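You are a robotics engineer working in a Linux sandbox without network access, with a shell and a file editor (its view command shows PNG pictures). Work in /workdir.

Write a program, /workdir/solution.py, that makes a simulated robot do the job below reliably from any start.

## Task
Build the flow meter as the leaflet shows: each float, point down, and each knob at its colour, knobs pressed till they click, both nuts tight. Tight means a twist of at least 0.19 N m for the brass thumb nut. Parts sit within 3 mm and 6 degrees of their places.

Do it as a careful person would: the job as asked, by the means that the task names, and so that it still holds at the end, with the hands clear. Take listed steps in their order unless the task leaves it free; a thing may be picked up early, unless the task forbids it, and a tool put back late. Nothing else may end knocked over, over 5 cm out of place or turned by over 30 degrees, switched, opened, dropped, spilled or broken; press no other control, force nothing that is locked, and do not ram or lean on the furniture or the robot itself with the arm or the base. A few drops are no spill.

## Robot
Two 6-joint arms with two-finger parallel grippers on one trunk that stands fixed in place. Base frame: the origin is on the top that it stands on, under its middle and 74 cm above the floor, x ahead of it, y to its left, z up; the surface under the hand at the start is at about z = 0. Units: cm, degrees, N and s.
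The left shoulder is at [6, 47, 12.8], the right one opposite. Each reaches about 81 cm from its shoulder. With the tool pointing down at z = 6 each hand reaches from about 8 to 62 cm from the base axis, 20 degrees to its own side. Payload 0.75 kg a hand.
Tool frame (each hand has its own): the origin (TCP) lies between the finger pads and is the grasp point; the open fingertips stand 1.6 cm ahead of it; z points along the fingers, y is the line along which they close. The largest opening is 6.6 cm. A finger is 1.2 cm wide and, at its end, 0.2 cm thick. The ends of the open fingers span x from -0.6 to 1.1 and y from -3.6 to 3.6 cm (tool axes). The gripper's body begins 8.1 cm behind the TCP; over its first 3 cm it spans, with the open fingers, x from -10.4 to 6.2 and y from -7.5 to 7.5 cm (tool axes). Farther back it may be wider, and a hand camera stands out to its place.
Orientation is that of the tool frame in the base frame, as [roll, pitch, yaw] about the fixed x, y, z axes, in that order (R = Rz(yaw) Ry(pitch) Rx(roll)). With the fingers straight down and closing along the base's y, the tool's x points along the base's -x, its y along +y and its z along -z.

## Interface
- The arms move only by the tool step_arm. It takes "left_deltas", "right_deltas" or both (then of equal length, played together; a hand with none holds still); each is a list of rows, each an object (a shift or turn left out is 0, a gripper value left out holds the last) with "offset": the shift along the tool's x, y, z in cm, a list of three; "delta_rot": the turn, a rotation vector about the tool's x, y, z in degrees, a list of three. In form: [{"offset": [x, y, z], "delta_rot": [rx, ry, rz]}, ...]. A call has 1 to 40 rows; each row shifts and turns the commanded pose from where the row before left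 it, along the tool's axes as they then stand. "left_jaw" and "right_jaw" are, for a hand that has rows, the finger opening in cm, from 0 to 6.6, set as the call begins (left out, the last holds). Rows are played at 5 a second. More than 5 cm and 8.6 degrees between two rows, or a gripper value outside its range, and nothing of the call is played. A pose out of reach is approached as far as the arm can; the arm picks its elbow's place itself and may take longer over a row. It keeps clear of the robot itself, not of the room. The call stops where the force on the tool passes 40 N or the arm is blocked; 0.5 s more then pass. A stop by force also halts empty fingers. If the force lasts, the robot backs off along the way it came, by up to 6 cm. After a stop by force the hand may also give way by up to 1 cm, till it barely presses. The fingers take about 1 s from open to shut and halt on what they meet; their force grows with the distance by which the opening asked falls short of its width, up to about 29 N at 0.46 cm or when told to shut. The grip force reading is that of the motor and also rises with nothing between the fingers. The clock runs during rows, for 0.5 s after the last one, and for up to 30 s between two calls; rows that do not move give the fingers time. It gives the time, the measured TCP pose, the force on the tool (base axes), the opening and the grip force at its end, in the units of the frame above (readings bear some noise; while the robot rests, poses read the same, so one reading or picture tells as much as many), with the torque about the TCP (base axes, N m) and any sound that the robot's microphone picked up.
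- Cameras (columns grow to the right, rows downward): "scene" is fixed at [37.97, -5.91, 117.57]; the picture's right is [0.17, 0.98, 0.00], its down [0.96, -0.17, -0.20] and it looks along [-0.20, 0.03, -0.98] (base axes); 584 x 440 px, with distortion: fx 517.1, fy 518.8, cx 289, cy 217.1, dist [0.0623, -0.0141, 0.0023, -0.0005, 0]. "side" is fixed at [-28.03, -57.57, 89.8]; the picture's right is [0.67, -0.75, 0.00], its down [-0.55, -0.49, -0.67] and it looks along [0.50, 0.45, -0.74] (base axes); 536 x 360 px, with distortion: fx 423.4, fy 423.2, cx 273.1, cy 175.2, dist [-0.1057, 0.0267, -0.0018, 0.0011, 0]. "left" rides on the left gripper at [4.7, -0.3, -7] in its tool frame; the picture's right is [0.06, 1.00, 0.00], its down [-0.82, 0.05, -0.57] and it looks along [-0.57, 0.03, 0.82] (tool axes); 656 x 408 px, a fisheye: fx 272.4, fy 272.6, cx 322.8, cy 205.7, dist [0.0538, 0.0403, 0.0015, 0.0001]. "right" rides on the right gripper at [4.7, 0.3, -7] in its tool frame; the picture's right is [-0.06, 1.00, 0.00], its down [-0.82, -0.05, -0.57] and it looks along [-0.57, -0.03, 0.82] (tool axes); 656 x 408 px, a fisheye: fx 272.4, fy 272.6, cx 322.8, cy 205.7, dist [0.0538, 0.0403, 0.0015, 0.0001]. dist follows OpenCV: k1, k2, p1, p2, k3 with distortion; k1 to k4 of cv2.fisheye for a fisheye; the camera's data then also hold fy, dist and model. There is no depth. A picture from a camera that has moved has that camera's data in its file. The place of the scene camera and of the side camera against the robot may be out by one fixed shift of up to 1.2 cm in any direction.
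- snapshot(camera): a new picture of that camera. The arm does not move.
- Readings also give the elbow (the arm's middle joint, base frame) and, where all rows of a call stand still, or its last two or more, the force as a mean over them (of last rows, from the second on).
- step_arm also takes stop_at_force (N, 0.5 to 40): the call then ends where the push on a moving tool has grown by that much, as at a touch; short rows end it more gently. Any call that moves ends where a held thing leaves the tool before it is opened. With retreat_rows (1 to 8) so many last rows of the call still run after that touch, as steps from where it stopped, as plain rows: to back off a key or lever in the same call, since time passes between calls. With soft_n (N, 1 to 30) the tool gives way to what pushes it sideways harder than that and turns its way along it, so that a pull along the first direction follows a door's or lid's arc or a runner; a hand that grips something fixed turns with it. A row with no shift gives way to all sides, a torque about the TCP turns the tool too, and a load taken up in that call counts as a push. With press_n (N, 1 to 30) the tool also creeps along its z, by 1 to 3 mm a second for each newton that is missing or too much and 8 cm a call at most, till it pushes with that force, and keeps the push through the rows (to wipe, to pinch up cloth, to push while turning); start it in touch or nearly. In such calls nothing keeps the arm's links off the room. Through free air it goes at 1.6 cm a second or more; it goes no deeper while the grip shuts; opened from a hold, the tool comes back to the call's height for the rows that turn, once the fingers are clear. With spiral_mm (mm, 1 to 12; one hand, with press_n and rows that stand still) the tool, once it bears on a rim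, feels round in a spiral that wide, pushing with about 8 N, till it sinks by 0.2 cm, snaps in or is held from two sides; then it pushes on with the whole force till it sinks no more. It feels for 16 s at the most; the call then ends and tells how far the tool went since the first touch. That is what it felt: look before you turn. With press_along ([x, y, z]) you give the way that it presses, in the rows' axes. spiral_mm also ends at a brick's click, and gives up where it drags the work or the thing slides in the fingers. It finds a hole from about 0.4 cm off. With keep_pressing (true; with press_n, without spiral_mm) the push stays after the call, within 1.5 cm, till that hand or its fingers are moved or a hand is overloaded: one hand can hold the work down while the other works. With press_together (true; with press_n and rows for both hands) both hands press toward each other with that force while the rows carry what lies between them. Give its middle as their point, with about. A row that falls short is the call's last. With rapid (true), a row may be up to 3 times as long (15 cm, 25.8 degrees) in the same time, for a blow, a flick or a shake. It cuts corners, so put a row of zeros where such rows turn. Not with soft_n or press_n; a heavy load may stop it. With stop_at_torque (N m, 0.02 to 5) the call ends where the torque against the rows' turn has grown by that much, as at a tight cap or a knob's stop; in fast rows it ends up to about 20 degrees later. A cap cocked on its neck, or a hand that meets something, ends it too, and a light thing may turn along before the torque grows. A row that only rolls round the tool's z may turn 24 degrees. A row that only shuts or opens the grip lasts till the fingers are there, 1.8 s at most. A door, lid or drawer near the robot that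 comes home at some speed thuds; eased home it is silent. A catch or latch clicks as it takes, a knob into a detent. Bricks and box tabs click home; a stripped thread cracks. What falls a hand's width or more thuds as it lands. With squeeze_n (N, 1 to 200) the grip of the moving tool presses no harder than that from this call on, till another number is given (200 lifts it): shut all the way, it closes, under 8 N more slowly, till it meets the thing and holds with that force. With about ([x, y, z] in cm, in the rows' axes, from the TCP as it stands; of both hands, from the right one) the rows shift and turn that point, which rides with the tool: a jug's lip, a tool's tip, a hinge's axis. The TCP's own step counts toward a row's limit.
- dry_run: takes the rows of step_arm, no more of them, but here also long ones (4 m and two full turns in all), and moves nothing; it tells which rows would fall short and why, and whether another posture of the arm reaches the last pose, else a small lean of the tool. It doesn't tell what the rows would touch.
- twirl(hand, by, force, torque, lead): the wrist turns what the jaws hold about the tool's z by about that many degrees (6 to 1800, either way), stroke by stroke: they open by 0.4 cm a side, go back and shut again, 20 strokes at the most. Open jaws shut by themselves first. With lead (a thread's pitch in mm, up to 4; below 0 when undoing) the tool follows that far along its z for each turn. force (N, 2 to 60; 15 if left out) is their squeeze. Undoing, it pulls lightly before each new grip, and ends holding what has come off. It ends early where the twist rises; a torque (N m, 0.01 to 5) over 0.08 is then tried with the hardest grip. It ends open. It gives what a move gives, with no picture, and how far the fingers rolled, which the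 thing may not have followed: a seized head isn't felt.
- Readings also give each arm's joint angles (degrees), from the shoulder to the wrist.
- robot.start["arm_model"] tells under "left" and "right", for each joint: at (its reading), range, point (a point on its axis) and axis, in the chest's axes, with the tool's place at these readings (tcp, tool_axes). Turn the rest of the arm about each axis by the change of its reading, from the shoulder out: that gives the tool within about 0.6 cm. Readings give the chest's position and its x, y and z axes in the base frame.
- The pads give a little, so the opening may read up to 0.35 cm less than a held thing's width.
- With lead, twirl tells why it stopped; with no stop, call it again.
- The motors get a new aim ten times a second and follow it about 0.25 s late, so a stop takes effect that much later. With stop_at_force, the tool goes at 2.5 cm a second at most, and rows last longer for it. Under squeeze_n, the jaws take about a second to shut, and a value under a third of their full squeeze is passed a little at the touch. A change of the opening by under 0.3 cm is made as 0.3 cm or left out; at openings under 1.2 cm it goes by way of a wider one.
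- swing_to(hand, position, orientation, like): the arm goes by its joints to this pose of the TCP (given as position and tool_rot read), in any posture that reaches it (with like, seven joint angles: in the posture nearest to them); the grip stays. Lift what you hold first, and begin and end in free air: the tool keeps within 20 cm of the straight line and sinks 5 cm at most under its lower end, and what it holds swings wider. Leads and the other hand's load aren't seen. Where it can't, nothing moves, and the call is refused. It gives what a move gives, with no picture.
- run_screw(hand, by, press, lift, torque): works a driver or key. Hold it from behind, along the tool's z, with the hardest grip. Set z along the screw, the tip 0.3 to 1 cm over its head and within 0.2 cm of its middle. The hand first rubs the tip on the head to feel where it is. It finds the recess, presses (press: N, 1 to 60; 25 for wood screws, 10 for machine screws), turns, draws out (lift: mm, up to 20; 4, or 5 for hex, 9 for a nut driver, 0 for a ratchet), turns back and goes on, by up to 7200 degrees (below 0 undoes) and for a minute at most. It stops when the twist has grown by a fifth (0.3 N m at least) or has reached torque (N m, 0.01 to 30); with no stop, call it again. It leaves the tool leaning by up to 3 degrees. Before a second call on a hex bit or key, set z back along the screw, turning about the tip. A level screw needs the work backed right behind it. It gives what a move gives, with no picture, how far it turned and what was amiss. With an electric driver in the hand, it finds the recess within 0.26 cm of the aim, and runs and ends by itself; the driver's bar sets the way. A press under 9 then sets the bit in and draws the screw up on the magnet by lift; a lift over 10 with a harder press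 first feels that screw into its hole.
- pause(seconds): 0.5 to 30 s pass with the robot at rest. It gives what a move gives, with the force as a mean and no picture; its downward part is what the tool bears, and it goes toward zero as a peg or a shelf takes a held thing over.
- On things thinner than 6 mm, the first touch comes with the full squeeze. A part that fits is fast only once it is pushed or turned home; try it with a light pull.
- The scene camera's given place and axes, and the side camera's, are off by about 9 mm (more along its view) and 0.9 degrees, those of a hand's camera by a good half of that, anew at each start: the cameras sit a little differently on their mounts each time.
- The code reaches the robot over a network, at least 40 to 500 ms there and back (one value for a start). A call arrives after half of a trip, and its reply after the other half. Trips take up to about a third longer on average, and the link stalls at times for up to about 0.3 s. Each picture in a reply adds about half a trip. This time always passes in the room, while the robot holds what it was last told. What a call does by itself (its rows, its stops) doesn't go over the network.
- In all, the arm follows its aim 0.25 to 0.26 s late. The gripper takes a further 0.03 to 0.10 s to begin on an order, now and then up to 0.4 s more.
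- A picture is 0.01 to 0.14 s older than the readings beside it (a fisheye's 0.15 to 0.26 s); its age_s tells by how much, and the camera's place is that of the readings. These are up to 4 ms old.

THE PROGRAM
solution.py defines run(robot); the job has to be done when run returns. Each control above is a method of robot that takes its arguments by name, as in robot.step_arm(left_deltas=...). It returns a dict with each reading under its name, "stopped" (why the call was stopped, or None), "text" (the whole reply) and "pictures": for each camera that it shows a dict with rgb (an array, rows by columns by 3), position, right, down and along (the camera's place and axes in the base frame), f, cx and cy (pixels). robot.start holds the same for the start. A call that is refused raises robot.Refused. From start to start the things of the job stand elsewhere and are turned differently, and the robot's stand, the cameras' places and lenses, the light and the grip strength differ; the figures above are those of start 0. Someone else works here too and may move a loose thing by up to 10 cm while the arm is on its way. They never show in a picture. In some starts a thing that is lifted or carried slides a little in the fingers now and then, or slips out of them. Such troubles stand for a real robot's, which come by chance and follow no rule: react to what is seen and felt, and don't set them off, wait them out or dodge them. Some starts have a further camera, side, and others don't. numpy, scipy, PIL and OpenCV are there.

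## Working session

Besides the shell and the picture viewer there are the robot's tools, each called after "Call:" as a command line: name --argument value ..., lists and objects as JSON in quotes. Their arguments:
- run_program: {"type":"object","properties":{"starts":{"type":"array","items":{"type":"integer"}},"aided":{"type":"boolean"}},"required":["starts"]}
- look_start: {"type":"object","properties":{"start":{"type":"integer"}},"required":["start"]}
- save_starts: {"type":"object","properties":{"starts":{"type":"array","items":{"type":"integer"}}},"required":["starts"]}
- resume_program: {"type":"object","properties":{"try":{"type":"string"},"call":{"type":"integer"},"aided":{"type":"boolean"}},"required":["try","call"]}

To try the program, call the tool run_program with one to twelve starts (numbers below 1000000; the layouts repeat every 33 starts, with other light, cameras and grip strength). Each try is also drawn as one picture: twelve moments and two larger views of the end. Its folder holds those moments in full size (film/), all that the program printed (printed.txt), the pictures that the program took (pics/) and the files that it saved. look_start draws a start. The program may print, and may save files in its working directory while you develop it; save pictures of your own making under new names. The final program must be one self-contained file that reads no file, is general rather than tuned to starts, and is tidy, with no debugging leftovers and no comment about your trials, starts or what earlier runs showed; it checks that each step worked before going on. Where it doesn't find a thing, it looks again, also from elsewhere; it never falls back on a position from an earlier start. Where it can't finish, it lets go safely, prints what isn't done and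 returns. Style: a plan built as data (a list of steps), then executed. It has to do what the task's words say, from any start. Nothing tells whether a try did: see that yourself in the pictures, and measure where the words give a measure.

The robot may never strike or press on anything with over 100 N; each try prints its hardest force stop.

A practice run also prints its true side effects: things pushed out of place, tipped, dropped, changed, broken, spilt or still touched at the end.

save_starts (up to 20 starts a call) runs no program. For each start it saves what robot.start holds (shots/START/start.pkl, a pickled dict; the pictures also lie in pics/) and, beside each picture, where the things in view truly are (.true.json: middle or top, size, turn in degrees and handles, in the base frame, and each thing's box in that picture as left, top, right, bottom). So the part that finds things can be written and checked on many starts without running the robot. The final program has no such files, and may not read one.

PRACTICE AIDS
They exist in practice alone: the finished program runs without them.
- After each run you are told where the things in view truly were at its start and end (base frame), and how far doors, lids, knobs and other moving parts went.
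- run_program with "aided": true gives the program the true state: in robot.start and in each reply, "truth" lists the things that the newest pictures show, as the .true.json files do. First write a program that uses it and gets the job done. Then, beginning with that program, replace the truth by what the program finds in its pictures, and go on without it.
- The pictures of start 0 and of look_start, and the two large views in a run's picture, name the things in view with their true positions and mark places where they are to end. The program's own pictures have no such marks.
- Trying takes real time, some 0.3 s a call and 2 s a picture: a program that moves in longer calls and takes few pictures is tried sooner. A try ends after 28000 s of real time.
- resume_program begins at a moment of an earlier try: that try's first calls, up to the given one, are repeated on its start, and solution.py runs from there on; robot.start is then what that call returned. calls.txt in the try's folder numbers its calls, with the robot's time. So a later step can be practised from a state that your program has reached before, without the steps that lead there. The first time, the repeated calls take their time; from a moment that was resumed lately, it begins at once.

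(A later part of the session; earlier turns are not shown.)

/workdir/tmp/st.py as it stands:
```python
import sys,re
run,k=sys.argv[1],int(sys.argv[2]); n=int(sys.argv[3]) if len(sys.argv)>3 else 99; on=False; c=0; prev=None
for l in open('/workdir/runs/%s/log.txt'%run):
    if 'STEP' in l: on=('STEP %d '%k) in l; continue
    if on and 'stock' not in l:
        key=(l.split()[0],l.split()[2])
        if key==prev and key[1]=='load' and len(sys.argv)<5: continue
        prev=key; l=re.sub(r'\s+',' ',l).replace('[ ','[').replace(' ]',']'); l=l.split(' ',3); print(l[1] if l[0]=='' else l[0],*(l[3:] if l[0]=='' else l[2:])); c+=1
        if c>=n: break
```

```bash
cd /workdir; for s in 425 432 422; do echo "=== $s"; python3 tmp/st.py 052_start$s 14 300 | grep -v drawn | cut -c1-130; done
```

```text
=== 425
361 backing plate right cost 17.7 final True lean 43 34 at [42.37 -16.06 5.32] opening 1.3 
365 rack 0.95/79 [-0.12 -0.06 0.03 0.02 0. -0.36] 
365 backing plate 0.95/64 [0.01 0. 0. -0.28 -0.08 0.05] 
372 rack 0.91/93 [0.04 -0.06 -0.01 -0.02 0.01 -0.13] 
372 backing plate 0.90/79 [-0.01 0.01 0.01 -0.12 -0.07 0.08] 
373 grip off [0.21 -0.04 0.2 0.04 -0.3 -0.23] width 0.3 force 30.9 
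376 INJECT bias 0.00 slid 0.0 swung 0 
378 witness 234 [-19.29 28.51 81.63 -43.79 95.43 121.53] ray [11.24 11.78 11.] 
380 meter 0.85/85 [0.05 -0.06 -0.02 0.06 0.06 0.04] 
382 plate 0.82/58 [-0.02 0.02 0.11 0.1 0.12 -0.09] | err [-0.01 -0.04 0.22] tilt 10/10 
385 plate 0.83/61 [-0.04 -0.03 -0.04 0.02 0.11 -0.13] | err [0.03 -0.05 0.13] tilt 10/10 
393 settled [1.45 6.15 3.45] 
394 plunged [1.67 6.68 3.43] 
396 plate 0.86/64 [-0.04 0.02 -0.03 0.23 0.18 -0.17] | err [0.02 -0.05 0.11] tilt 9/8 
396 looked [1.65 6.7 3.41] 
399 plate 0.83/57 [0. 0.07 0.08 0.23 0.08 -0.19] | err [-0. 0.04 0.11] tilt 8/8 
402 plate 0.85/59 [-0.04 -0.02 0.01 -0.06 0.11 -0.13] | err [-0.04 -0.05 0.21] tilt 9/8 
405 settled [1.74 6.46 3.76] 
406 plunged [1.81 6.83 3.08] 
408 plate 0.81/61 [0.01 0.02 0.06 0.04 -0.06 -0.19] | err [0.04 -0.02 0.22] tilt 8/8 
408 looked [1.84 6.87 3.15] 
413 plate 0.76/56 [-0.07 -0.06 -0.13 -0.24 0.22 -0.14] | err [-0.01 0.03 0.09] tilt 9/9 
413 seen [1.69 6.94 2.64] 
413 ACCEPTED 
414 INJECT bias 0.12 slid 0.0 swung 0 
416 witness 231 [-19.46 28.72 81.29 -44.03 95.59 121.71] ray [11.28 11.58 11.02] 
418 meter 0.84/106 [0.01 -0.03 -0.05 0.08 0.1 -0.05] 
420 plate 0.87/56 [-0.09 0.01 -0.04 0.14 0.18 0.] | err [-0.12 -0.05 0.07] tilt 9/9 
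423 plate 0.84/64 [-0.01 -0.04 0.06 -0.1 0.03 -0.05] | err [-0.04 -0.02 0.12] tilt 9/9 
428 settled [1.81 6.49 4.02] 
429 plunged [1.79 6.66 3.02] 
431 plate 0.84/64 [-0.05 -0. -0.03 -0.11 0.14 -0.05] | err [0.03 -0.06 0.1] tilt 9/9 
431 looked [1.76 6.68 2.98] 
436 plate 0.81/59 [0.04 -0.03 -0.03 -0.08 -0.02 -0.12] | err [0.02 -0.09 0.14] tilt 9/9 
436 seen [1.7 6.81 2.67] 
436 ACCEPTED 
437 INJECT bias -0.12 slid 0.9 swung 0 
439 witness 235 [-19.29 28.22 81.81 -44.07 95.33 121.71] ray [11.19 11.74 11.16] 
441 meter 0.66/81 [0.07 -0.05 -0.05 0.06 0.05 0.02] 
443 plate 0.81/57 [-0.01 0.23 -0.81 0.12 0.06 -0.12] | err [0.05 0.04 0.18] tilt 9/9 
446 plate 0.85/63 [-0.06 -0.01 -0.06 -0.05 0.2 -0.07] | err [-0.1 -0.02 0.17] tilt 9/9 
447 settled [1.58 6.46 3.76] 
448 plunged [1.71 6.65 3.28] 
450 plate 0.83/64 [-0.07 -0. -0.01 0.02 0.17 -0.19] | err [-0.02 -0.05 0.12] tilt 9/8 
450 looked [1.7 6.61 3.21] 
455 plate 0.84/63 [-0.08 -0.06 -0.02 -0.03 0.2 -0.07] | err [-0.05 -0.03 0.09] tilt 9/9 
455 seen [1.73 6.43 2.88] 
460 plate 0.89/63 [-0.07 0. 0.03 -0.18 0.15 -0.16] | err [-0.06 -0.07 0.11] tilt 10/10 
460 seen [1.68 6.5 2.51] 
465 plate 0.85/63 [-0.05 0.01 0.01 -0.03 0.15 -0.12] | err [-0.01 -0.03 0.1] tilt 10/10 
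465 seen [1.67 6.73 2.59] 
465 ACCEPTED 
466 INJECT bias 0.24 slid 0.0 swung 3 
468 witness 238 [-19.21 27.73 82.1 -43.92 95.22 121.89] ray [11.14 11.85 11.39] 
470 meter 0.84/90 [0.04 -0.04 -0.01 0.04 0.05 0.02] 
472 plate 0.82/49 [-0.12 0.4 0.19 3.07 0.26 0.06] | err [-0.05 -0.11 0.05] tilt 6/6 
475 plate 0.85/62 [-0.03 0.03 0.12 0.17 0.12 -0.15] | err [0.03 -0.02 0.15] tilt 9/9 
479 settled [1.96 6.54 4.] 
480 plunged [1.97 6.81 3.09] 
482 plate 0.82/62 [-0.03 0.25 0.18 2.03 0.12 -0.07] | err [-0.03 -0.06 0.11] tilt 6/6 
482 looked [1.94 7.12 3.46] 
485 plate 0.84/62 [-0.06 0.03 0.04 -0.03 0.14 -0.08] | err [-0. -0.03 0.08] tilt 7/7 
488 plate 0.84/63 [0.03 0.02 0.09 0.09 -0.13 -0.18] | err [0.07 0.01 0.24] tilt 9/9 
491 settled [1.73 6.49 3.59] 
492 plunged [1.78 6.59 3.02] 
494 plate 0.87/66 [-0.04 -0.03 -0.13 -0.22 0.15 -0.2] | err [-0.05 -0.08 0.12] tilt 9/9 
494 looked [1.71 6.55 2.9] 
499 plate 0.81/61 [-0.05 -0.04 -0.05 0.02 0.2 -0.13] | err [0.01 -0.08 0.13] tilt 9/8 
499 seen [1.73 6.77 2.72] 
499 ACCEPTED 
500 INJECT bias -0.24 slid -0.6 swung 0 
502 witness 215 [-19.45 27.98 81.81 -43.86 95.32 121.72] ray [11.13 11.67 11.33] 
504 meter 0.84/105 [0.04 -0.07 -0.02 0.11 0.06 -0.01] 
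506 plate 0.86/46 [-0.01 -0.03 0.71 0.01 0.04 -0.05] | err [0.01 -0.01 0.16] tilt 9/9 
509 plate 0.86/64 [-0.03 -0.04 -0.04 -0.03 0.04 -0.04] | err [-0.04 -0.01 0.15] tilt 9/9 
514 settled [1.47 6.34 3.61] 
515 plunged [1.48 6.72 3.34] 
517 plate 0.83/65 [-0.04 0.13 0.06 0.83 0.09 -0.06] | err [0.01 0.02 0.18] tilt 8/7 
517 looked [1.46 6.86 3.48] 
520 plate 0.85/61 [0.01 0.05 0.06 0.28 0.05 -0.15] | err [0.04 0.03 0.13] tilt 8/8 
523 plate 0.89/62 [0.01 0.01 0.09 0.13 -0. -0.2] | err [0.01 0.03 0.22] tilt 9/9 
531 settled [1.71 6.32 4.08] 
532 plunged [1.87 6.9 3.41] 
534 plate 0.82/65 [-0.08 -0.04 -0.1 -0.16 0.13 0.01] | err [-0.08 -0.03 0.15] tilt 8/8 
534 looked [1.77 6.84 3.26] 
539 plate 0.82/58 [-0.05 -0.02 -0.06 -0.23 0.13 -0.13] | err [-0.08 0.03 0.16] tilt 9/9 
539 seen [1.67 6.9 2.47] 
539 ACCEPTED 
540 INJECT bias 0.45 slid 0.0 swung 0 
542 witness 224 [-19.17 27.93 82.27 -43.99 95.14 121.98] ray [11.11 11.87 11.17] 
544 meter 0.82/101 [0.02 -0.04 -0.06 0.08 0.08 -0.01] 
546 plate 0.83/47 [0.04 -0.01 0.11 0.03 -0.09 -0.07] | err [0.07 -0.01 0.25] tilt 9/9 
549 plate 0.80/60 [-0.04 -0.01 -0.05 0.05 0.17 -0.1] | err [-0. 0.01 0.11] tilt 9/9 
557 settled [2.1 6.36 3.81] 
558 plunged [2.27 6.79 2.93] 
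560 plate 0.82/62 [-0.01 0.34 0.41 2.9 -0.02 0.04] | err [0.01 -0.05 0.29] tilt 6/6 
560 looked [2.3 7.21 3.63] 
563 plate 0.78/59 [-0.06 0.04 -0.07 0.12 0.08 -0.] | err [-0.01 -0.09 0.13] tilt 6/5 
566 plate 0.86/63 [-0.03 0.02 0.02 0.12 0.07 -0.09] | err [0.03 0.02 0.24] tilt 9/9 
574 settled [1.86 6.46 3.72] 
575 plunged [1.81 6.47 2.59] 
577 plate 0.83/57 [-0.07 -0.09 -0.07 -0.3 0.18 0.04] | err [-0.04 -0.11 0.2] tilt 9/9 
577 looked [1.72 6.37 2.5] 
582 plate 0.82/58 [0.05 0. 0.01 0.07 -0.15 -0.23] | err [-0.04 -0.06 0.16] tilt 9/9 
582 seen [1.67 6.84 2.49] 
582 ACCEPTED 
583 INJECT bias -0.45 slid 0.0 swung 0 
585 witness 216 [-19.11 28.11 81.94 -44.01 95.26 122.02] ray [11.24 11.87 11.19] 
587 meter 0.82/104 [0.04 -0.03 -0.06 0.08 0.06 -0.01] 
589 plate 0.83/53 [-0.09 0.08 -0.07 0.05 0.19 0.03] | err [-0.07 -0.04 0.11] tilt 9/9 
592 plate 0.86/65 [-0.03 -0.03 0.04 -0.02 0.09 -0.13] | err [-0.06 0. 0.16] tilt 9/9 
593 settled [1.26 6.42 3.73] 
594 plunged [1.34 6.69 3.19] 
596 plate 0.84/65 [-0.1 0.13 0.16 1.2 0.22 0.08] | err [0.01 -0.09 0.15] tilt 7/7 
596 looked [1.27 6.89 3.5] 
599 plate 0.84/62 [-0.06 0.04 0.06 0.13 0.09 -0.06] | err [0.05 0.01 0.15] tilt 7/7 
602 plate 0.85/64 [-0.04 0.04 -0.05 0.09 0.1 -0.05] | err [0.01 -0. 0.13] tilt 9/9 
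606 settled [1.77 6.44 3.84] 
607 plunged [1.78 6.57 2.51] 
609 plate 0.86/61 [-0.07 -0.1 -0.02 -0.33 0.15 -0.01] | err [-0.01 -0.1 0.19] tilt 9/9 
609 looked [1.74 6.48 2.5] 
614 plate 0.80/57 [-0.06 0.03 0.01 -0.07 0.14 0.07] | err [0.01 -0.05 0.14] tilt 9/9 
614 seen [1.75 6.86 2.49] 
618 seat 0.92/63 [0.04 0.08 0.08 -0. 0.25 0.08] | err [-0.01 0.06 0.11] tilt 0/0 
621 END real 1103 
=== 432
398 backing plate right cost 3.7 final True lean 5 4 at [38.76 -28.26 5.3] opening 1.8 
401 rack 0.87/70 [-0.04 -0.05 -0.01 -0.01 0.01 0.17] 
401 backing plate 0.72/75 [-0.02 0.03 -0. -0.56 0.54 -0.05] 
407 rack 0.87/64 [0.05 0.03 0.01 -0.03 0.02 -0.03] 
407 backing plate 0.69/72 [0. 0. 0. 0.52 -0.07 0.] 
408 grip off [0.18 0.09 0.14 0.5 -0.24 0.13] width 0.3 force 33.2 
411 INJECT bias 0.00 slid 0.0 swung 0 
413 witness 107 [-30.19 45.2 45.59 -47.76 101.25 99.71] ray [14.81 15.14 13.95] 
415 meter 0.85/103 [-0.01 0.03 -0.02 0.02 0.06 0.03] 
417 plate 0.70/52 [-0.01 -0.08 0.06 -0.19 0.01 0.01] | err [-0.02 -0.05 0.13] tilt 10/10 
420 plate 0.70/62 [-0.04 -0.03 -0.07 0.03 0.13 -0.12] | err [0.04 -0.1 0.08] tilt 10/9 
423 settled [1.72 6.51 3.67] 
424 plunged [1.74 6.46 2.72] 
426 plate 0.76/64 [-0.06 -0.04 0.03 -0.14 0.11 -0.12] | err [-0.05 -0.05 0.13] tilt 9/9 
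426 looked [1.7 6.42 2.75] 
431 plate 0.76/63 [-0.03 -0.01 -0.01 -0.04 0.07 -0.2] | err [0.01 -0.14 0.09] tilt 9/9 
431 seen [1.7 6.85 2.65] 
431 ACCEPTED 
432 INJECT bias 0.12 slid 0.0 swung 0 
434 witness 104 [-30.17 45.37 46.17 -48.15 100.82 100.92] ray [14.83 15.03 13.52] 
436 meter 0.83/114 [-0.03 0.01 0.01 0. 0.09 0.04] 
438 plate 0.68/48 [-0. 0.09 0.09 0.14 -0.08 -0.01] | err [-0. -0.02 0.21] tilt 9/9 
441 plate 0.72/62 [-0.04 -0.05 -0.12 -0.11 0.1 -0.13] | err [0.01 -0.02 0.1] tilt 9/9 
441 settled [1.78 6.47 3.75] 
442 plunged [1.84 6.58 2.82] 
444 plate 0.73/62 [-0.1 -0.02 0.02 -0.06 0.27 -0.07] | err [-0.06 -0.05 0.08] tilt 9/9 
444 looked [1.78 6.53 2.82] 
449 plate 0.74/59 [-0.08 -0.01 -0.02 -0.01 0.18 -0.1] | err [-0.03 -0.04 0.05] tilt 9/9 
449 seen [1.68 6.84 2.5] 
449 ACCEPTED 
450 INJECT bias -0.12 slid 0.9 swung 0 
452 witness 109 [-29.77 45.05 46.15 -48.33 100.95 100.93] ray [14.99 15.32 13.85] 
454 meter 0.76/92 [-0. 0.02 -0.01 -0. 0.07 0.05] 
456 plate 0.68/54 [-0.04 0.15 -0.87 -0.04 0.16 -0.11] | err [-0.04 -0.08 0.06] tilt 9/9 
459 plate 0.70/60 [-0.06 0.01 0.01 -0.11 0.2 -0.09] | err [-0. -0.1 0.12] tilt 9/9 
460 settled [1.62 6.49 3.81] 
461 plunged [1.65 6.42 2.79] 
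463 plate 0.75/64 [-0.05 -0.04 -0.02 -0. 0.08 -0.26] | err [-0.02 -0.13 0.13] tilt 9/9 
463 looked [1.67 6.36 2.78] 
468 plate 0.73/62 [-0.02 -0.04 -0.03 0.07 -0.03 -0.24] | err [-0.07 -0.12 0.11] tilt 8/8 
468 seen [1.66 6.83 2.53] 
468 ACCEPTED 
469 INJECT bias 0.24 slid 0.0 swung 3 
471 witness 110 [-29.6 44.58 46.09 -48.38 100.96 101.07] ray [15.07 15.45 14.31] 
473 meter 0.82/102 [-0. 0.01 0. 0. 0.04 0.02] 
475 plate 0.69/49 [-0.07 0.45 0.25 2.95 0.05 0.11] | err [-0.03 -0.13 0.08] tilt 6/6 
478 plate 0.74/62 [-0.06 0.02 -0.04 0.05 0.06 0.03] | err [-0.05 -0.12 0.11] tilt 9/8 
479 settled [1.93 6.41 3.7] 
480 plunged [1.7 6.54 2.51] 
482 plate 0.76/64 [-0.08 -0.02 0.02 -0.06 0.17 -0.11] | err [-0.09 -0.05 0.09] tilt 9/9 
482 looked [1.71 6.52 2.52] 
487 plate 0.76/63 [-0.05 -0.08 -0.06 -0.54 0.1 -0.14] | err [-0.02 -0.03 0.09] tilt 9/9 
487 seen [1.69 6.85 2.43] 
487 ACCEPTED 
488 INJECT bias -0.24 slid -0.6 swung 0 
490 witness 103 [-32.16 43.38 51.35 -48.16 96.42 101.89] ray [13.36 13.63 12.73] 
492 meter 0.85/109 [-0.02 0.01 -0.04 0.05 0.06 0.04] 
494 plate 0.68/48 [-0.04 -0.02 0.67 0.28 -0.02 0.01] | err [-0.02 -0.08 0.11] tilt 9/9 
497 plate 0.74/63 [0. -0.06 -0.01 -0.27 -0.02 -0.17] | err [0.03 -0.08 0.13] tilt 9/9 
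501 settled [1.44 6.37 3.86] 
502 plunged [1.58 6.64 2.99] 
504 plate 0.77/68 [-0.1 0.33 0.25 2.69 0.14 0.] | err [0.01 -0.05 0.2] tilt 6/6 
504 looked [1.47 7.04 3.49] 
507 plate 0.74/59 [-0.06 0.02 -0.04 0.18 0.16 0.02] | err [0.01 -0.12 0.14] tilt 6/6 
510 plate 0.74/59 [-0.06 0.08 0.03 0.13 0.09 -0.13] | err [-0.06 -0.09 0.09] tilt 9/9 
515 settled [1.79 6.47 3.76] 
516 plunged [1.68 6.58 2.51] 
518 plate 0.73/59 [-0.07 -0.07 -0.05 -0.18 0.08 -0.09] | err [-0.07 -0.07 0.12] tilt 9/9 
518 looked [1.69 6.52 2.47] 
523 plate 0.73/59 [-0.02 -0.04 0.02 -0.15 -0.04 -0.11] | err [0.02 -0.1 0.16] tilt 8/8 
523 seen [1.71 6.85 2.57] 
523 ACCEPTED 
524 INJECT bias 0.45 slid 0.0 swung 0 
526 witness 104 [-29.55 43.83 47.25 -48.33 100.68 101.61] ray [14.91 15.59 14.43] 
528 meter 0.81/100 [0.01 -0.01 0.02 0.03 0.07 0.06] 
530 plate 0.71/52 [-0.08 0.06 -0.05 0.12 0.17 -0.03] | err [-0.08 -0.06 0.13] tilt 9/8 
533 plate 0.76/67 [-0.09 0. -0.03 -0.07 0.16 -0.18] | err [-0.06 -0.05 0.03] tilt 9/9 
534 settled [2.15 6.35 3.72] 
535 plunged [2.34 6.65 3.41] 
537 plate 0.76/68 [-0.07 -0.01 0.02 0.02 0.15 -0.16] | err [-0.04 -0.09 0.12] tilt 8/8 
537 looked [2.36 6.66 3.43] 
540 plate 0.76/59 [-0.05 0.02 -0.02 0.04 0.07 -0.04] | err [-0.08 -0.07 0.1] tilt 8/8 
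543 plate 0.74/62 [-0.08 -0.02 0.02 -0.01 0.04 -0.01] | err [-0.06 -0.08 0.09] tilt 9/9 
546 settled [1.74 6.32 3.73] 
547 plunged [1.72 6.53 2.66] 
549 plate 0.72/63 [-0.07 -0. 0.03 -0.14 0.16 -0.11] | err [-0.02 -0.03 0.14] tilt 9/9 
549 looked [1.76 6.55 2.69] 
554 plate 0.70/61 [-0.08 0.01 -0.03 0.02 0.17 -0.24] | err [-0.02 -0.01 0.11] tilt 9/8 
554 seen [1.66 6.93 2.71] 
554 ACCEPTED 
555 INJECT bias -0.45 slid 0.0 swung 0 
557 witness 100 [-32.09 43.58 51.79 -48.39 96.15 102.33] ray [13.37 13.63 12.35] 
559 meter 0.84/113 [0.01 -0.01 -0.03 0.05 0.06 0.06] 
561 plate 0.65/44 [0.04 0.03 0.11 0.23 -0.13 -0.01] | err [0.04 -0.05 0.16] tilt 8/8 
564 plate 0.73/61 [-0.03 -0.06 -0.07 -0.29 0.06 -0.15] | err [0.01 -0.07 0.14] tilt 9/9 
570 settled [1.29 6.48 3.83] 
571 plunged [1.36 6.64 3.46] 
573 plate 0.73/63 [-0.07 0.03 0.05 0.03 0.08 -0.19] | err [-0. 0. 0.16] tilt 8/8 
573 looked [1.32 6.68 3.5] 
576 plate 0.71/53 [-0.08 0. -0.03 0.02 0.2 -0.06] | err [-0.06 -0.09 0.11] tilt 8/8 
579 plate 0.74/57 [-0.08 -0.01 0.03 0.13 0.2 -0.13] | err [-0.01 -0.08 0.18] tilt 9/8 
584 settled [1.78 6.46 3.69] 
585 plunged [1.73 6.46 2.52] 
587 plate 0.78/61 [-0.06 -0.02 -0.04 -0.13 0.13 -0.08] | err [-0.05 -0.02 0.15] tilt 9/9 
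587 looked [1.73 6.44 2.47] 
592 plate 0.77/62 [-0.07 -0.02 -0. -0.24 0.13 -0.09] | err [-0.03 -0.05 0.07] tilt 9/8 
592 seen [1.76 6.89 2.47] 
596 seat 0.71/44 [-0.01 -0.05 0.17 -0.03 -0.11 0.04] | err [-0.09 -0.05 0.19] tilt 0/0 
600 END real 1057 
=== 422
354 backing plate right cost 5.0 final True lean 18 9 at [36.22 -18.83 5.34] opening 1.8 
357 rack 0.94/75 [-0.09 -0.06 0. -0. 0.01 -0.5] 
357 backing plate 0.60/59 [-0.01 0.01 0. -0.13 0.29 -0.07] 
361 rack 0.88/59 [0.01 -0. 0.03 -0.01 0.02 -0.11] 
361 backing plate 0.74/77 [0.01 0.01 0.01 -0.12 -0.24 0.03] 
362 grip off [0.04 -0.12 0.11 -0.51 0.07 -0.2] width 0.32 force 33.1 
365 INJECT bias 0.00 slid 0.0 swung 0 
367 witness 112 [-87.39 16.85 97.46 53.92 71.83 -107.5] ray [-18.97 -0.07 12.65] 
369 meter 0.95/145 [0.03 0.01 -0.02 -0.02 -0.08 0.11] 
371 plate 0.82/25 [0.04 -0.05 0.02 -0.2 -0.04 -0.04] | err [0.02 -0.03 0.14] tilt 10/9 
374 plate 0.76/30 [0.05 0.03 -0.02 0.06 -0.04 -0.03] | err [0.09 -0.06 0.14] tilt 10/9 
379 settled [1.73 6.53 3.72] 
380 plunged [1.64 6.66 3.46] 
382 plate 0.84/34 [0.06 0.04 0.03 0.19 -0.07 -0.03] | err [0.1 0.01 0.17] tilt 8/8 
382 looked [1.65 6.7 3.51] 
385 plate 0.92/37 [0.04 -0.01 0.02 0.25 -0.05 -0.05] | err [0.01 -0.03 0.13] tilt 8/9 
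388 plate 0.79/32 [0.04 0. -0.03 0.03 -0.09 -0.07] | err [-0.01 -0.03 0.12] tilt 9/9 
390 settled [1.73 6.33 3.88] 
391 plunged [1.83 6.59 2.53] 
393 plate 0.78/29 [0.04 -0.08 -0.35 -0.51 -0.01 -0.06] | err [0.05 -0.12 -0.19] tilt 9/9 
393 looked [1.82 6.45 2.13] 
398 plate 0.77/25 [-0.02 0.02 -0.01 0.32 0.01 0.01] | err [0.03 -0.1 -0.2] tilt 9/9 
398 seen [1.79 6.87 2.22] 
398 ACCEPTED 
399 INJECT bias 0.12 slid 0.0 swung 0 
401 witness 111 [-87.37 16.92 97.69 53.91 72.27 -107.66] ray [-18.94 0.1 12.51] 
403 meter 0.96/145 [-0. 0.01 -0.02 0.01 -0.04 0.09] 
405 plate 0.79/24 [-0.14 -0.14 0.45 -0.56 0.15 0.13] | err [-0.15 -0.14 0.22] tilt 10/10 
408 plate 0.81/32 [0.05 0.13 -0.11 -0.13 -0.09 0.09] | err [0.07 -0.05 0.09] tilt 9/9 
410 settled [1.8 6.42 3.77] 
411 plunged [1.86 6.52 2.63] 
413 plate 0.74/31 [0.03 0.04 0.05 0.63 -0.04 -0.1] | err [0.07 -0.02 0.12] tilt 8/9 
413 looked [1.87 6.57 2.76] 
418 plate 0.77/25 [0.01 -0.11 -0.23 -0.9 0.01 -0.01] | err [0.02 -0.1 0.] tilt 8/8 
418 seen [1.82 6.88 2.34] 
418 ACCEPTED 
419 INJECT bias -0.12 slid 0.9 swung 0 
421 witness 113 [-87.09 16.6 97.84 53.86 72.42 -107.4] ray [-18.73 0.28 12.66] 
423 meter 0.96/133 [0.02 -0.01 -0.02 -0.02 -0.08 0.1] 
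425 plate 0.71/23 [0.01 0.18 -0.74 0.72 -0. 0.] | err [0.07 -0.06 0.11] tilt 8/9 
428 plate 0.76/31 [0.05 -0.02 0.07 -0.56 -0.05 -0.02] | err [0.07 -0.04 0.16] tilt 9/10 
430 settled [1.55 6.47 3.76] 
431 plunged [1.66 6.75 3.37] 
433 plate 0.67/28 [0.04 0.18 -0.25 1.4 -0.05 -0.1] | err [0.04 -0.11 -0.15] tilt 7/7 
433 looked [1.64 6.91 3.25] 
436 plate 0.77/30 [0.02 0.02 0.27 0.46 -0.03 -0.09] | err [-0.01 0.01 0.16] tilt 6/6 
436 seen [1.14 7.53 3.67] 
439 plate 0.82/30 [0.07 -0.06 0.05 -0.67 -0.11 -0.08] | err [0.07 0.02 0.17] tilt 7/7 
442 plate 0.79/34 [0.09 0.1 -0.02 0.24 -0.14 -0.1] | err [0.07 0.03 0.11] tilt 9/9 
448 settled [1.71 6.44 3.68] 
449 plunged [1.82 6.77 3.36] 
451 plate 0.74/31 [0.06 -0.03 -0. 0.08 -0.07 -0.09] | err [-0. -0.02 0.16] tilt 8/8 
451 looked [1.75 6.67 3.3] 
456 plate 0.71/26 [0.01 -0.04 -0.2 -0.09 -0. -0.07] | err [0.05 -0.02 -0.06] tilt 8/9 
456 seen [1.8 6.97 2.39] 
456 ACCEPTED 
457 INJECT bias 0.24 slid 0.0 swung 3 
459 witness 115 [-86.79 16.77 97.39 53.81 72.88 -107.24] ray [-18.49 0.25 12.77] 
461 meter 0.96/120 [0.02 0.03 -0.02 -0.01 -0.1 0.12] 
463 plate 0.82/25 [0.04 0.35 0.37 2.23 -0.04 -0.05] | err [0.06 -0. 0.13] tilt 7/7 
466 plate 0.75/33 [0.01 -0.03 0. 0.19 0.04 -0.1] | err [0.1 -0.09 0.11] tilt 9/9 
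470 settled [1.99 6.63 3.89] 
471 plunged [1.82 6.59 2.51] 
473 plate 0.71/27 [0.02 0.03 -0.31 0.24 -0.01 -0.07] | err [0.09 -0.07 -0.15] tilt 9/9 
473 looked [1.83 6.56 2.23] 
478 plate 0.74/29 [0.01 -0.06 0.27 0. -0.03 -0.06] | err [0.07 -0.13 0.14] tilt 8/9 
478 seen [1.81 6.95 2.78] 
478 ACCEPTED 
479 INJECT bias -0.24 slid -0.6 swung 0 
481 witness 108 [-86.84 16.97 97.17 53.64 72.34 -107.25] ray [-18.57 0.03 12.69] 
483 meter 0.97/131 [0. 0.02 -0.02 0.01 -0.07 0.07] 
485 plate 0.82/25 [0.04 -0.07 0.56 -0.44 -0.07 -0.02] | err [0.05 -0.01 0.07] tilt 10/10 
488 plate 0.81/34 [0.06 -0.05 0.03 -0.34 -0.09 -0.] | err [0.12 -0.07 0.1] tilt 10/10 
488 settled [1.47 6.56 3.68] 
489 plunged [1.55 6.64 3.49] 
491 plate 0.68/31 [0.04 -0. -0.05 0.2 -0.02 -0.06] | err [0.02 -0.08 0.09] tilt 8/8 
491 looked [1.51 6.63 3.46] 
494 plate 0.81/33 [0.09 0.05 0.09 -0.11 -0.13 -0.02] | err [0.12 -0.02 0.16] tilt 8/8 
497 plate 0.85/34 [0.08 0.03 -0. 0.3 -0.1 -0.05] | err [0.07 -0.05 0.17] tilt 8/8 
501 settled [1.67 6.41 4.02] 
502 plunged [1.81 6.59 2.57] 
504 plate 0.74/27 [0.04 -0.11 -0.11 -0.77 -0.01 -0.07] | err [0. -0.1 0.08] tilt 10/9 
504 looked [1.77 6.44 2.36] 
509 plate 0.80/25 [0. -0.06 -0.03 -0.29 -0.02 -0.02] | err [0.03 -0.02 0.11] tilt 10/10 
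509 seen [1.87 6.93 2.51] 
509 ACCEPTED 
510 INJECT bias 0.45 slid 0.0 swung 0 
512 witness 114 [-86.78 16.55 97.6 53.74 72.73 -107.26] ray [-18.5 0.32 12.81] 
514 meter 0.94/119 [0.03 0.03 -0.01 -0.01 -0.07 0.08] 
516 plate 0.79/24 [-0.11 -0.15 0.12 -0.5 0.12 0.11] | err [-0.05 -0.08 0.23] tilt 10/9 
519 plate 0.78/31 [0.05 0.09 -0.06 0.18 -0.08 -0.02] | err [0.03 -0.06 0.13] tilt 9/9 
519 settled [2.2 6.52 3.86] 
520 plunged [2.29 6.65 3.56] 
522 plate 0.74/30 [-0. -0.02 -0.04 -0.41 0.05 0.02] | err [0.02 -0.02 0.09] tilt 9/8 
522 looked [2.23 6.62 3.47] 
525 plate 0.83/35 [0.03 0.05 0.04 0.56 -0.02 -0.11] | err [0.07 -0.06 0.12] tilt 9/9 
528 plate 0.78/34 [0.03 -0.01 -0.01 0.25 -0. -0.12] | err [0.06 -0.05 0.12] tilt 9/9 
531 settled [1.68 6.52 3.8] 
532 plunged [1.78 6.41 2.65] 
534 plate 0.74/31 [0.02 -0.02 -0.01 -0.15 -0.04 -0.03] | err [0.02 -0.08 0.09] tilt 9/10 
534 looked [1.78 6.39 2.61] 
539 plate 0.71/23 [0.06 -0.03 -0.01 -0.18 -0.07 -0.08] | err [0.07 -0.02 0.19] tilt 9/9 
539 seen [1.77 6.89 2.54] 
539 ACCEPTED 
540 INJECT bias -0.45 slid 0.0 swung 0 
542 witness 107 [-84.73 5.72 113.03 58.97 57.04 -101.93] ray [-18.04 4.93 12.82] 
544 meter 0.94/133 [0.06 0.01 0.01 -0.02 -0.08 0.11] 
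546 plate 0.83/26 [0.03 -0.01 -0.05 -0.56 -0.04 0.07] | err [0.09 -0.04 0.08] tilt 10/9 
549 plate 0.67/27 [0.05 0.03 0.05 0.32 -0.06 -0.01] | err [0.02 -0.04 0.15] tilt 9/9 
554 settled [1.32 6.57 3.68] 
555 plunged [1.36 6.64 2.93] 
557 plate 0.74/25 [0. 0.48 0.22 3.62 -0. -0.02] | err [0.05 0. 0.12] tilt 5/5 
557 looked [1.33 7.19 3.52] 
560 plate 0.69/27 [-0.05 -0. 0.12 0. 0.05 0.12] | err [-0.02 -0.08 0.24] tilt 6/5 
563 plate 0.83/30 [-0.01 -0.02 -0.04 0.13 0. 0.08] | err [0.01 -0.07 0.21] tilt 9/9 
564 settled [1.69 6.56 3.84] 
565 plunged [1.72 6.68 2.6] 
567 plate 0.74/23 [0.04 0.02 -0.06 0.06 -0.09 0.03] | err [0.03 -0.04 0.15] tilt 9/9 
567 looked [1.78 6.7 2.55] 
572 plate 0.78/23 [0.01 0.04 0.01 0.2 -0.03 0.] | err [-0.01 -0.01 0.16] tilt 8/9 
572 seen [1.86 6.97 2.59] 
576 seat 0.79/26 [0.05 0.03 1.1 -0.07 0.29 0.59] | err [0. -0.08 1.12] tilt 0/0 
579 seat 0.89/50 [0.02 -0.02 0.08 -0.12 0.33 -0.26] | err [-0.02 -0.13 0.1] tilt 0/0 
583 END real 1188 
```

```bash
cd /workdir && for s in 404 419 406; do echo "=== $s"; python3 tmp/st.py 052_start$s 14 300 | grep -v drawn | sed -E 's/plate ([0-9.]+\/[0-9]+) \[[^]]*\] \| err/p \1/' | awk '{$1=""; if ($0 ~ /INJECT|settled|TROUBLE|witness|ACCEPT/) printf "\n"; printf "%s;", $0}' | cut -c1-420; echo; done
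```

```text
=== 404
 backing plate right cost 2.2 final True lean 5 4 at [30.29 -25.4 5.33] opening 1.8; rack 0.93/77 [-0.09 -0.05 -0. -0. 0.01 -0.23]; backing plate 0.87/54 [0.02 -0. 0. 0.03 0.14 -0.14]; rack 0.87/70 [0.02 0.02 -0.01 -0. 0.01 0.08]; backing plate 0.86/54 [-0.01 0. 0.01 0.02 0.03 0.09]; grip off [0. 0.03 0.03 -0.03 -0.01 -0.23] width 0.3 force 33.1;
 INJECT bias 0.00 slid 0.0 swung 0;
 witness 65 [-34.22 23.06 83.58 -49.04 86.65 109.31] ray [15.51 15.48 13.81]; meter 0.86/95 [0.08 0.03 0.08 -0.1 0.04 0.03]; p 0.64/52 [0.12 0.02 0.16] tilt 10/10; p 0.67/62 [-0.05 0.02 0.17] tilt 10/9;
 settled [1.74 6.36 3.89]; plunged [1.77 6.49 2.51]; p 0.70/61 [-0.03 0.04 0.15] tilt 9/9; looked [1.76 6.52 2.5]; p 0.73/63 [-0.01 -0.02 0.14] tilt 8/8; seen [1.69 6.92 2.55];
 ACCEPTED;
 INJECT bias 0.12 slid 0.0 swung 0;
 witness 68 [-34.62 23.22 83.14 -48.74 87.03 109.08] ray [15.37 15.26 13.87]; meter 0.82/112 [0.07 0.06 0.07 -0.07 0.09 -0.]; p 0.76/56 [0.01 -0.06 0.18] tilt 9/8; p 0.68/61 [0.03 -0.05 0.11] tilt 9/9;
 settled [1.89 6.43 3.77]; plunged [1.73 6.5 2.64]; p 0.74/66 [-0.03 -0.12 0.21] tilt 9/9; looked [1.72 6.46 2.66]; p 0.71/62 [-0.06 -0.08 0.11] tilt 9/9; seen [1.71 6.82 2.48];
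 ACCEPTED;
 INJECT bias -0.12 slid 0.9 swung 0;
 witness 68 [-34.79 22.79 83.59 -48.89 86.89 109.12] ray [15.13 15.23 14.01]; meter 0.72/100 [0.08 0.07 0.06 -0.08 0.08 -0.01]; p 0.66/53 [-0.03 -0.04 0.15] tilt 9/9; p 0.71/64 [0.01 -0.08 0.2] tilt 9/9;
 settled [1.58 6.6 3.84]; plunged [1.67 6.53 2.63]; p 0.69/62 [0.01 -0.09 0.22] tilt 9/9; looked [1.71 6.45 2.63]; p 0.72/65 [-0.01 -0.04 0.16] tilt 9/9; seen [1.69 6.83 2.5];
 ACCEPTED;
 INJECT bias 0.24 slid 0.0 swung 3;
 witness 70 [-34.66 22.62 83.76 -48.99 87.23 109.25] ray [15.07 15.36 14.09]; meter 0.81/100 [0.06 0.06 0.08 -0.07 0.07 -0.01]; p 0.70/54 [-0.02 -0.08 0.17] tilt 6/6; p 0.73/62 [-0.01 -0.04 0.12] tilt 9/9;
 settled [1.95 6.56 3.78]; plunged [2.05 6.67 3.41]; p 0.75/70 [-0. -0.03 0.15] tilt 8/8; looked [2.09 6.74 3.49]; p 0.74/63 [-0.04 -0.01 0.08] tilt 9/8; p 0.69/61 [0.06 -0.01 0.14] tilt 10/10;
 settled [1.7 6.43 3.77]; plunged [1.73 6.44 2.58]; p 0.69/61 [0.03 0.02 0.11] tilt 9/9; looked [1.72 6.38 2.54]; p 0.75/68 [-0.02 -0.06 0.07] tilt 9/8; seen [1.7 6.86 2.66];
 ACCEPTED;
 INJECT bias -0.24 slid -0.6 swung 0;
 witness 68 [-34.65 22.94 83.1 -48.69 87.04 109.22] ray [15.35 15.25 14.1]; meter 0.80/113 [0.06 0.05 0.1 -0.07 0.1 -0.02]; p 0.72/51 [0.04 -0.03 0.08] tilt 9/9; p 0.70/61 [-0.04 0.04 0.16] tilt 9/9;
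 settled [1.45 6.5 3.97]; plunged [1.49 6.67 3.48]; p 0.71/66 [-0.02 0.02 0.1] tilt 9/8; looked [1.43 6.65 3.4]; p 0.70/59 [-0.06 -0.07 0.11] tilt 9/8; p 0.74/63 [-0.02 -0.04 0.1] tilt 8/8;
 settled [1.78 6.42 3.81]; plunged [1.72 6.46 2.66]; p 0.71/64 [-0.06 0.01 0.07] tilt 9/9; looked [1.72 6.48 2.61]; p 0.72/65 [-0.01 -0.06 0.11] tilt 9/9; seen [1.75 6.82 2.45];
 ACCEPTED;
 INJECT bias 0.45 slid 0.0 swung 0;
 witness 66 [-34.7 22.46 83.81 -48.92 86.87 109.26] ray [15.1 15.32 14.17]; meter 0.83/102 [0.07 0.03 0.11 -0.09 0.08 0.]; p 0.72/57 [-0.06 -0.07 0.08] tilt 10/9; p 0.76/68 [-0.02 0.01 0.] tilt 10/9;
 settled [2.19 6.45 3.87]; plunged [2.23 6.7 3.32]; p 0.80/74 [-0.01 0.02 0.11] tilt 8/8; looked [2.31 6.81 3.47]; p 0.79/68 [-0.06 -0.01 0.05] tilt 8/8; p 0.74/63 [-0.03 0. 0.18] tilt 9/9;
 settled [1.68 6.46 3.74]; plunged [1.71 6.55 2.94]; p 0.67/60 [-0.02 -0. 0.1] tilt 9/9; looked [1.73 6.47 2.84]; p 0.73/62 [-0.07 -0.05 0.1] tilt 9/9; seen [1.65 6.82 2.45];
 ACCEPTED;
 INJECT bias -0.45 slid 0.0 swung 0;
 witness 69 [-34.66 22.73 83.28 -48.54 87.17 109.01] ray [15.26 15.35 14.17]; meter 0.83/109 [0.08 0.02 0.07 -0.06 0.09 0.02]; p 0.68/54 [-0.05 -0.05 0.14] tilt 10/10; p 0.72/67 [-0.03 -0.05 0.12] tilt 10/9;
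 settled [1.32 6.52 3.98]; plunged [1.36 6.71 3.43]; p 0.78/73 [-0.02 0.04 0.14] tilt 8/8; looked [1.37 6.78 3.45]; p 0.70/61 [0.01 -0.02 0.13] tilt 8/8; p 0.73/65 [-0.04 -0.04 0.18] tilt 9/9;
 settled [1.71 6.58 3.78]; plunged [1.71 6.47 2.51]; p 0.70/63 [-0.03 0.01 0.17] tilt 9/9; looked [1.74 6.48 2.5]; p 0.73/66 [-0.09 -0.02 0.19] tilt 8/8; seen [1.7 6.93 2.51]; seat 0.81/64 [-0.03 -0.08 0.21 -1.19 1.21 0.03] | err [-0.01 0.03 0.24] tilt 2/0; END real 1035;

=== 419
 backing plate right cost 2.4 final True lean 5 4 at [37.53 -37.12 5.32] opening 1.8; rack 0.93/74 [-0.08 -0.02 -0. 0. 0.01 -0.16]; backing plate 0.96/44 [0. 0.01 0. -0.11 0.04 -0.02]; rack 0.89/65 [0.03 0.02 0.01 0.01 0.01 -0.02]; backing plate 0.73/46 [0.01 0. 0. 0.21 0.16 0.31]; grip off [0.07 0.02 0.15 0.16 0.15 0.43] width 0.3 force 33.5;
 INJECT bias 0.00 slid 0.0 swung 0;
 witness 60 [-33.96 35.49 60.53 -50.16 82.63 91.39] ray [12.06 21.27 15.17]; meter 0.90/104 [0.01 0.02 0.03 -0.08 -0.03 0.07]; p 0.80/58 [-0.01 -0.09 0.09] tilt 10/10; p 0.77/63 [-0.03 -0.07 0.07] tilt 9/9;
 settled [1.72 6.5 3.9]; plunged [1.74 6.54 2.76]; p 0.74/60 [0.01 -0.13 0.06] tilt 9/9; looked [1.8 6.44 2.71]; p 0.73/61 [0.05 -0.01 0.17] tilt 8/9; seen [1.83 7.01 2.68];
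 ACCEPTED;
 INJECT bias 0.12 slid 0.0 swung 0;
 witness 60 [-34.1 35.71 59.91 -50.3 83.46 91.59] ray [11.94 21.12 15.33]; meter 0.89/105 [-0.01 0.05 0.02 -0.1 -0.03 0.05]; p 0.82/60 [0.04 -0.15 -0.01] tilt 10/10; p 0.77/64 [-0.05 -0.12 0.03] tilt 9/9;
 settled [1.81 6.54 3.85]; plunged [1.78 6.48 2.54]; p 0.75/63 [-0. -0.21 0.08] tilt 9/9; looked [1.75 6.47 2.52]; p 0.80/68 [-0.06 -0.12 0.04] tilt 9/9; seen [1.68 6.78 2.52];
 ACCEPTED;
 INJECT bias -0.12 slid 0.9 swung 0;
 witness 61 [-34.16 35.56 59.82 -50.16 82.98 91.6] ray [12.03 21.05 15.49]; meter 0.88/103 [0.02 0.04 -0.03 -0.06 -0.05 0.09]; p 0.81/59 [-0.02 -0.13 0.09] tilt 9/9; p 0.75/61 [0.01 -0.09 0.13] tilt 9/9;
 settled [1.58 6.39 3.88]; plunged [1.67 6.57 3.07]; p 0.73/63 [-0.04 -0.1 0.09] tilt 9/9; looked [1.68 6.52 2.99]; p 0.69/60 [-0.08 -0.09 0.14] tilt 8/8; seen [1.67 6.86 2.86];
 ACCEPTED;
 INJECT bias 0.24 slid 0.0 swung 3;
 witness 64 [-34.19 35.3 60.52 -50.12 83.07 91.65] ray [11.82 21.16 15.36]; meter 0.90/105 [0. 0.04 -0. -0.05 -0.03 0.08]; p 0.83/60 [-0.01 -0.1 0.13] tilt 6/6; p 0.86/67 [-0.05 -0.15 0.07] tilt 8/8;
 settled [1.92 6.45 3.8]; plunged [2.13 6.49 3.21]; p 0.80/68 [-0.1 -0.17 0.08] tilt 6/6; looked [2.04 6.78 3.44]; p 0.82/63 [-0.08 -0.23 0.02] tilt 7/7; p 0.82/64 [-0.1 -0.16 0.] tilt 9/9;
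 settled [1.71 6.53 3.82]; plunged [1.68 6.63 2.64]; p 0.76/61 [-0.05 -0.2 0.] tilt 9/9; looked [1.7 6.58 2.55]; p 0.76/61 [-0.01 -0.19 -0.01] tilt 9/10; seen [1.7 6.78 2.43];
 ACCEPTED;
 INJECT bias -0.24 slid -0.6 swung 0;
 witness 54 [-34.19 35.53 59.99 -50.09 83.88 91.67] ray [11.8 21.17 15.42]; meter 0.89/105 [0.01 0.06 -0.03 -0.07 -0.03 0.07]; p 0.82/59 [-0.02 -0.18 0.09] tilt 10/10; p 0.86/69 [-0.05 -0.13 0.04] tilt 9/9;
 settled [1.42 6.47 3.86]; plunged [1.68 6.56 3.39]; p 0.77/67 [-0.08 -0.12 0.16] tilt 8/8; looked [1.57 6.7 3.47]; p 0.85/66 [-0.09 -0.1 0.06] tilt 8/8; p 0.83/65 [-0.12 -0.26 0.07] tilt 9/9;
 settled [1.68 6.44 3.69]; plunged [1.67 6.51 2.79]; p 0.75/63 [-0.06 -0.17 0.06] tilt 9/9; looked [1.69 6.52 2.72]; p 0.76/61 [-0.05 -0.1 0.04] tilt 9/9; seen [1.71 6.83 2.54];
 ACCEPTED;
 INJECT bias 0.45 slid 0.0 swung 0;
 witness 58 [-34.02 35.8 60.19 -50.25 82.89 91.67] ray [12.07 21.16 15.08]; meter 0.89/103 [-0. 0.03 -0.02 -0.06 -0.04 0.06]; p 0.80/56 [-0.05 -0.12 0.01] tilt 10/9; p 0.76/61 [-0.02 -0.1 0.1] tilt 9/9;
 settled [2.11 6.42 3.85]; plunged [2.23 6.61 3.39]; p 0.76/63 [0.06 0.02 0.25] tilt 7/8; looked [2.24 6.94 3.77]; p 0.73/57 [0.06 -0.04 0.25] tilt 7/8; p 0.77/62 [0.01 0.01 0.24] tilt 9/10;
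 settled [1.69 6.54 3.83]; plunged [1.83 6.54 2.88]; p 0.73/60 [-0.01 -0.01 0.15] tilt 10/10; looked [1.72 6.4 2.62]; p 0.73/61 [0. -0.01 0.14] tilt 9/9; seen [1.72 6.86 2.48];
 ACCEPTED;
 INJECT bias -0.45 slid 0.0 swung 0;
 witness 54 [-34.24 35.14 60.47 -50.19 83.1 91.67] ray [11.78 21.12 15.53]; meter 0.89/106 [0. 0.03 -0.04 -0.02 -0.03 0.09]; p 0.87/62 [-0.05 -0.08 0.05] tilt 10/9; p 0.81/67 [-0.01 -0.08 0.12] tilt 9/9;
 settled [1.25 6.4 3.97]; plunged [1.43 6.58 3.48]; p 0.76/65 [-0.04 -0.05 0.31] tilt 7/8; looked [1.49 6.81 3.76]; p 0.83/67 [-0.04 -0.1 0.09] tilt 8/8; p 0.84/66 [-0.11 -0.09 0.1] tilt 9/9;
 settled [1.77 6.43 3.8]; plunged [1.75 6.64 2.82]; p 0.72/62 [-0.01 -0.21 0.14] tilt 9/9; looked [1.73 6.63 2.85]; p 0.75/63 [-0.1 -0.11 0.13] tilt 10/9; seen [1.69 6.76 2.47]; seat 0.76/55 [0.11 0.19 0.13 -0.07 0.57 -0.3] | err [0.09 0.19 0.14] tilt 1/0; END real 1028;

=== 406
 backing plate left cost 6.1 final True lean 20 11 at [37.72 -8.42 5.34] opening 1.8; rack 0.93/96 [-0.07 -0.09 0.01 0. 0.01 -0.07]; backing plate 0.95/47 [0. 0. 0. -0.15 0.14 0.03]; rack 0.91/85 [0.03 0.04 0.01 0. 0.01 -0.08]; backing plate 0.89/35 [-0. 0. -0. -0.11 -0.03 -0.01]; grip off [0.12 -0.05 0.05 -0.18 -0.34 -0.25] width 0.31 force 32.6;
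 INJECT bias 0.00 slid 0.0 swung 0;
 witness 22 [42.76 33.94 59.37 49.86 78.85 -84.61] ray [12.49 -22.08 16.82]; meter 0.87/108 [0.03 -0.01 -0.07 0.11 -0.15 -0.09]; p 0.92/72 [-0.08 0.21 0.07] tilt 10/10; p 0.88/93 [0.02 -0. 0.31] tilt 10/10;
 settled [1.74 6.52 3.85]; plunged [1.73 6.39 2.64]; p 0.67/85 [-0.06 0.07 0.26] tilt 9/9; looked [1.76 6.45 2.62]; p 0.64/80 [0.02 0.12 0.13] tilt 8/8; seen [1.8 7.05 2.56];
 ACCEPTED;
 INJECT bias 0.12 slid 0.0 swung 0;
 witness 21 [42.11 34.05 59.15 49.9 79.54 -84.91] ray [12.9 -22.5 16.83]; meter 0.88/107 [-0. 0.01 -0.04 0.13 -0.14 -0.08]; p 0.88/71 [-0.1 0.2 -0.] tilt 9/10; p 0.86/92 [0.04 0.04 0.25] tilt 10/10;
 settled [1.78 6.44 3.74]; plunged [1.8 6.46 2.7]; p 0.65/84 [0.01 0.18 0.07] tilt 9/9; looked [1.73 6.59 2.66]; p 0.64/81 [-0.02 0.12 0.18] tilt 8/8; seen [1.8 7.09 2.53];
 ACCEPTED;
 INJECT bias -0.12 slid 0.9 swung 0;
 witness 18 [41.84 33.99 59.09 49.95 78.71 -85.] ray [13.24 -22.55 16.94]; meter 0.84/104 [0.02 -0.02 -0.04 0.07 -0.14 -0.12]; p 0.91/78 [0.01 -0.02 0.18] tilt 10/10; p 0.82/82 [-0.06 0.11 0.16] tilt 9/10;
 settled [1.61 6.49 3.85]; plunged [1.62 6.27 2.94]; p 0.67/91 [0.02 0.11 0.11] tilt 6/6; looked [1.63 6.91 3.54]; p 0.80/80 [-0.02 0.07 0.12] tilt 5/5; p 0.78/85 [0.05 -0.01 0.24] tilt 9/9;
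 settled [1.67 6.47 3.84]; plunged [1.81 6.45 2.65]; p 0.70/89 [-0.06 0.15 0.15] tilt 9/9; looked [1.73 6.64 2.62]; p 0.66/83 [-0.11 0.17 0.06] tilt 8/8; seen [1.75 7.16 2.54];
 ACCEPTED;
 INJECT bias 0.24 slid 0.0 swung 3;
 witness 30 [41.75 33.72 59.6 49.89 78.77 -85.09] ray [13.18 -22.72 16.9]; meter 0.85/107 [0.01 0. -0.03 0.09 -0.13 -0.08]; p 0.89/71 [-0.05 0.17 0.09] tilt 13/13; p 0.85/87 [0.05 0.06 0.18] tilt 9/9;
 settled [1.97 6.31 3.71]; plunged [2.08 6.16 2.98]; p 0.67/92 [0. 0.1 0.23] tilt 6/6; looked [1.99 6.9 3.57]; p 0.81/83 [-0.01 0.02 0.12] tilt 5/5; p 0.82/89 [0.04 0.03 0.2] tilt 8/8;
 settled [1.73 6.41 3.8]; plunged [1.79 6.36 2.73]; p 0.70/92 [0.02 0.06 0.22] tilt 9/10; looked [1.8 6.39 2.73]; p 0.66/84 [0.04 0.07 0.15] tilt 8/8; seen [1.84 7.01 2.58];
 ACCEPTED;
 INJECT bias -0.24 slid -0.6 swung 0;
 witness 29 [41.83 34.02 59.52 49.81 78.52 -85.06] ray [13.22 -22.61 16.66]; meter 0.86/108 [0.03 0.01 -0.04 0.09 -0.14 -0.1]; p 0.90/67 [-0.09 0.11 0.08] tilt 9/9; p 0.90/82 [-0.02 0.12 0.13] tilt 9/9;
 settled [1.52 6.41 3.89]; plunged [1.59 6.22 2.93]; p 0.67/85 [-0.01 -0.02 0.32] tilt 6/6; looked [1.59 6.65 3.6]; p 0.85/83 [-0.03 0.03 0.23] tilt 5/5; p 0.83/87 [0.05 0.01 0.21] tilt 9/9;
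 settled [1.7 6.42 3.83]; plunged [1.76 6.45 2.66]; p 0.69/89 [-0.08 0.12 0.11] tilt 9/9; looked [1.71 6.59 2.57]; p 0.68/86 [-0.05 0.17 0.21] tilt 9/9; seen [1.79 7.04 2.57];
 ACCEPTED;
 INJECT bias 0.45 slid 0.0 swung 0;
 witness 33 [41.81 33.46 59.86 49.79 78.74 -85.05] ray [13.09 -22.77 16.99]; meter 0.87/106 [0. -0.01 -0.02 0.1 -0.12 -0.08]; p 0.91/73 [-0.12 0.29 0.02] tilt 10/10; p 0.88/96 [0.02 0.1 0.13] tilt 10/10;
 settled [2.18 6.42 3.82]; plunged [2.41 6.12 3.07]; p 0.70/97 [0.06 0.14 0.14] tilt 7/7; looked [2.36 6.64 3.56]; p 0.82/87 [0. 0.1 0.15] tilt 6/6; p 0.82/90 [0.07 0.05 0.24] tilt 9/9;
 settled [1.75 6.53 3.9]; plunged [1.81 6.55 2.72]; p 0.69/89 [0.02 0.08 0.21] tilt 9/9; looked [1.78 6.57 2.68]; p 0.66/83 [-0.04 0.17 0.13] tilt 8/8; seen [1.78 7.08 2.53];
 ACCEPTED;
 INJECT bias -0.45 slid 0.0 swung 0;
 witness 36 [44.69 35.59 58.9 49.85 75.81 -83.98] ray [11.84 -20.34 15.57]; meter 0.87/103 [0.05 -0.02 -0.01 0.07 -0.17 -0.07]; p 0.86/67 [-0.07 0.19 0.03] tilt 10/10; p 0.89/78 [-0.06 0.03 0.15] tilt 9/9;
 settled [1.24 6.45 3.91]; plunged [1.34 6.14 2.96]; p 0.76/81 [-0.03 0.13 0.13] tilt 6/6; looked [1.23 6.78 3.5]; p 0.85/80 [-0.06 0.06 0.13] tilt 6/6; p 0.88/81 [-0.05 0.03 0.12] tilt 9/9;
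 settled [1.67 6.46 3.88]; plunged [1.77 6.45 2.66]; p 0.69/89 [0.03 -0. 0.13] tilt 9/9; looked [1.8 6.46 2.68]; p 0.64/81 [-0.04 0.01 0.22] tilt 8/8; seen [1.85 6.96 2.55]; seat 0.90/96 [-0.03 0.23 0.01 0.24 3.58 -0.29] | err [-0.11 0.12 0.01] tilt 4/4; END real 999;
```

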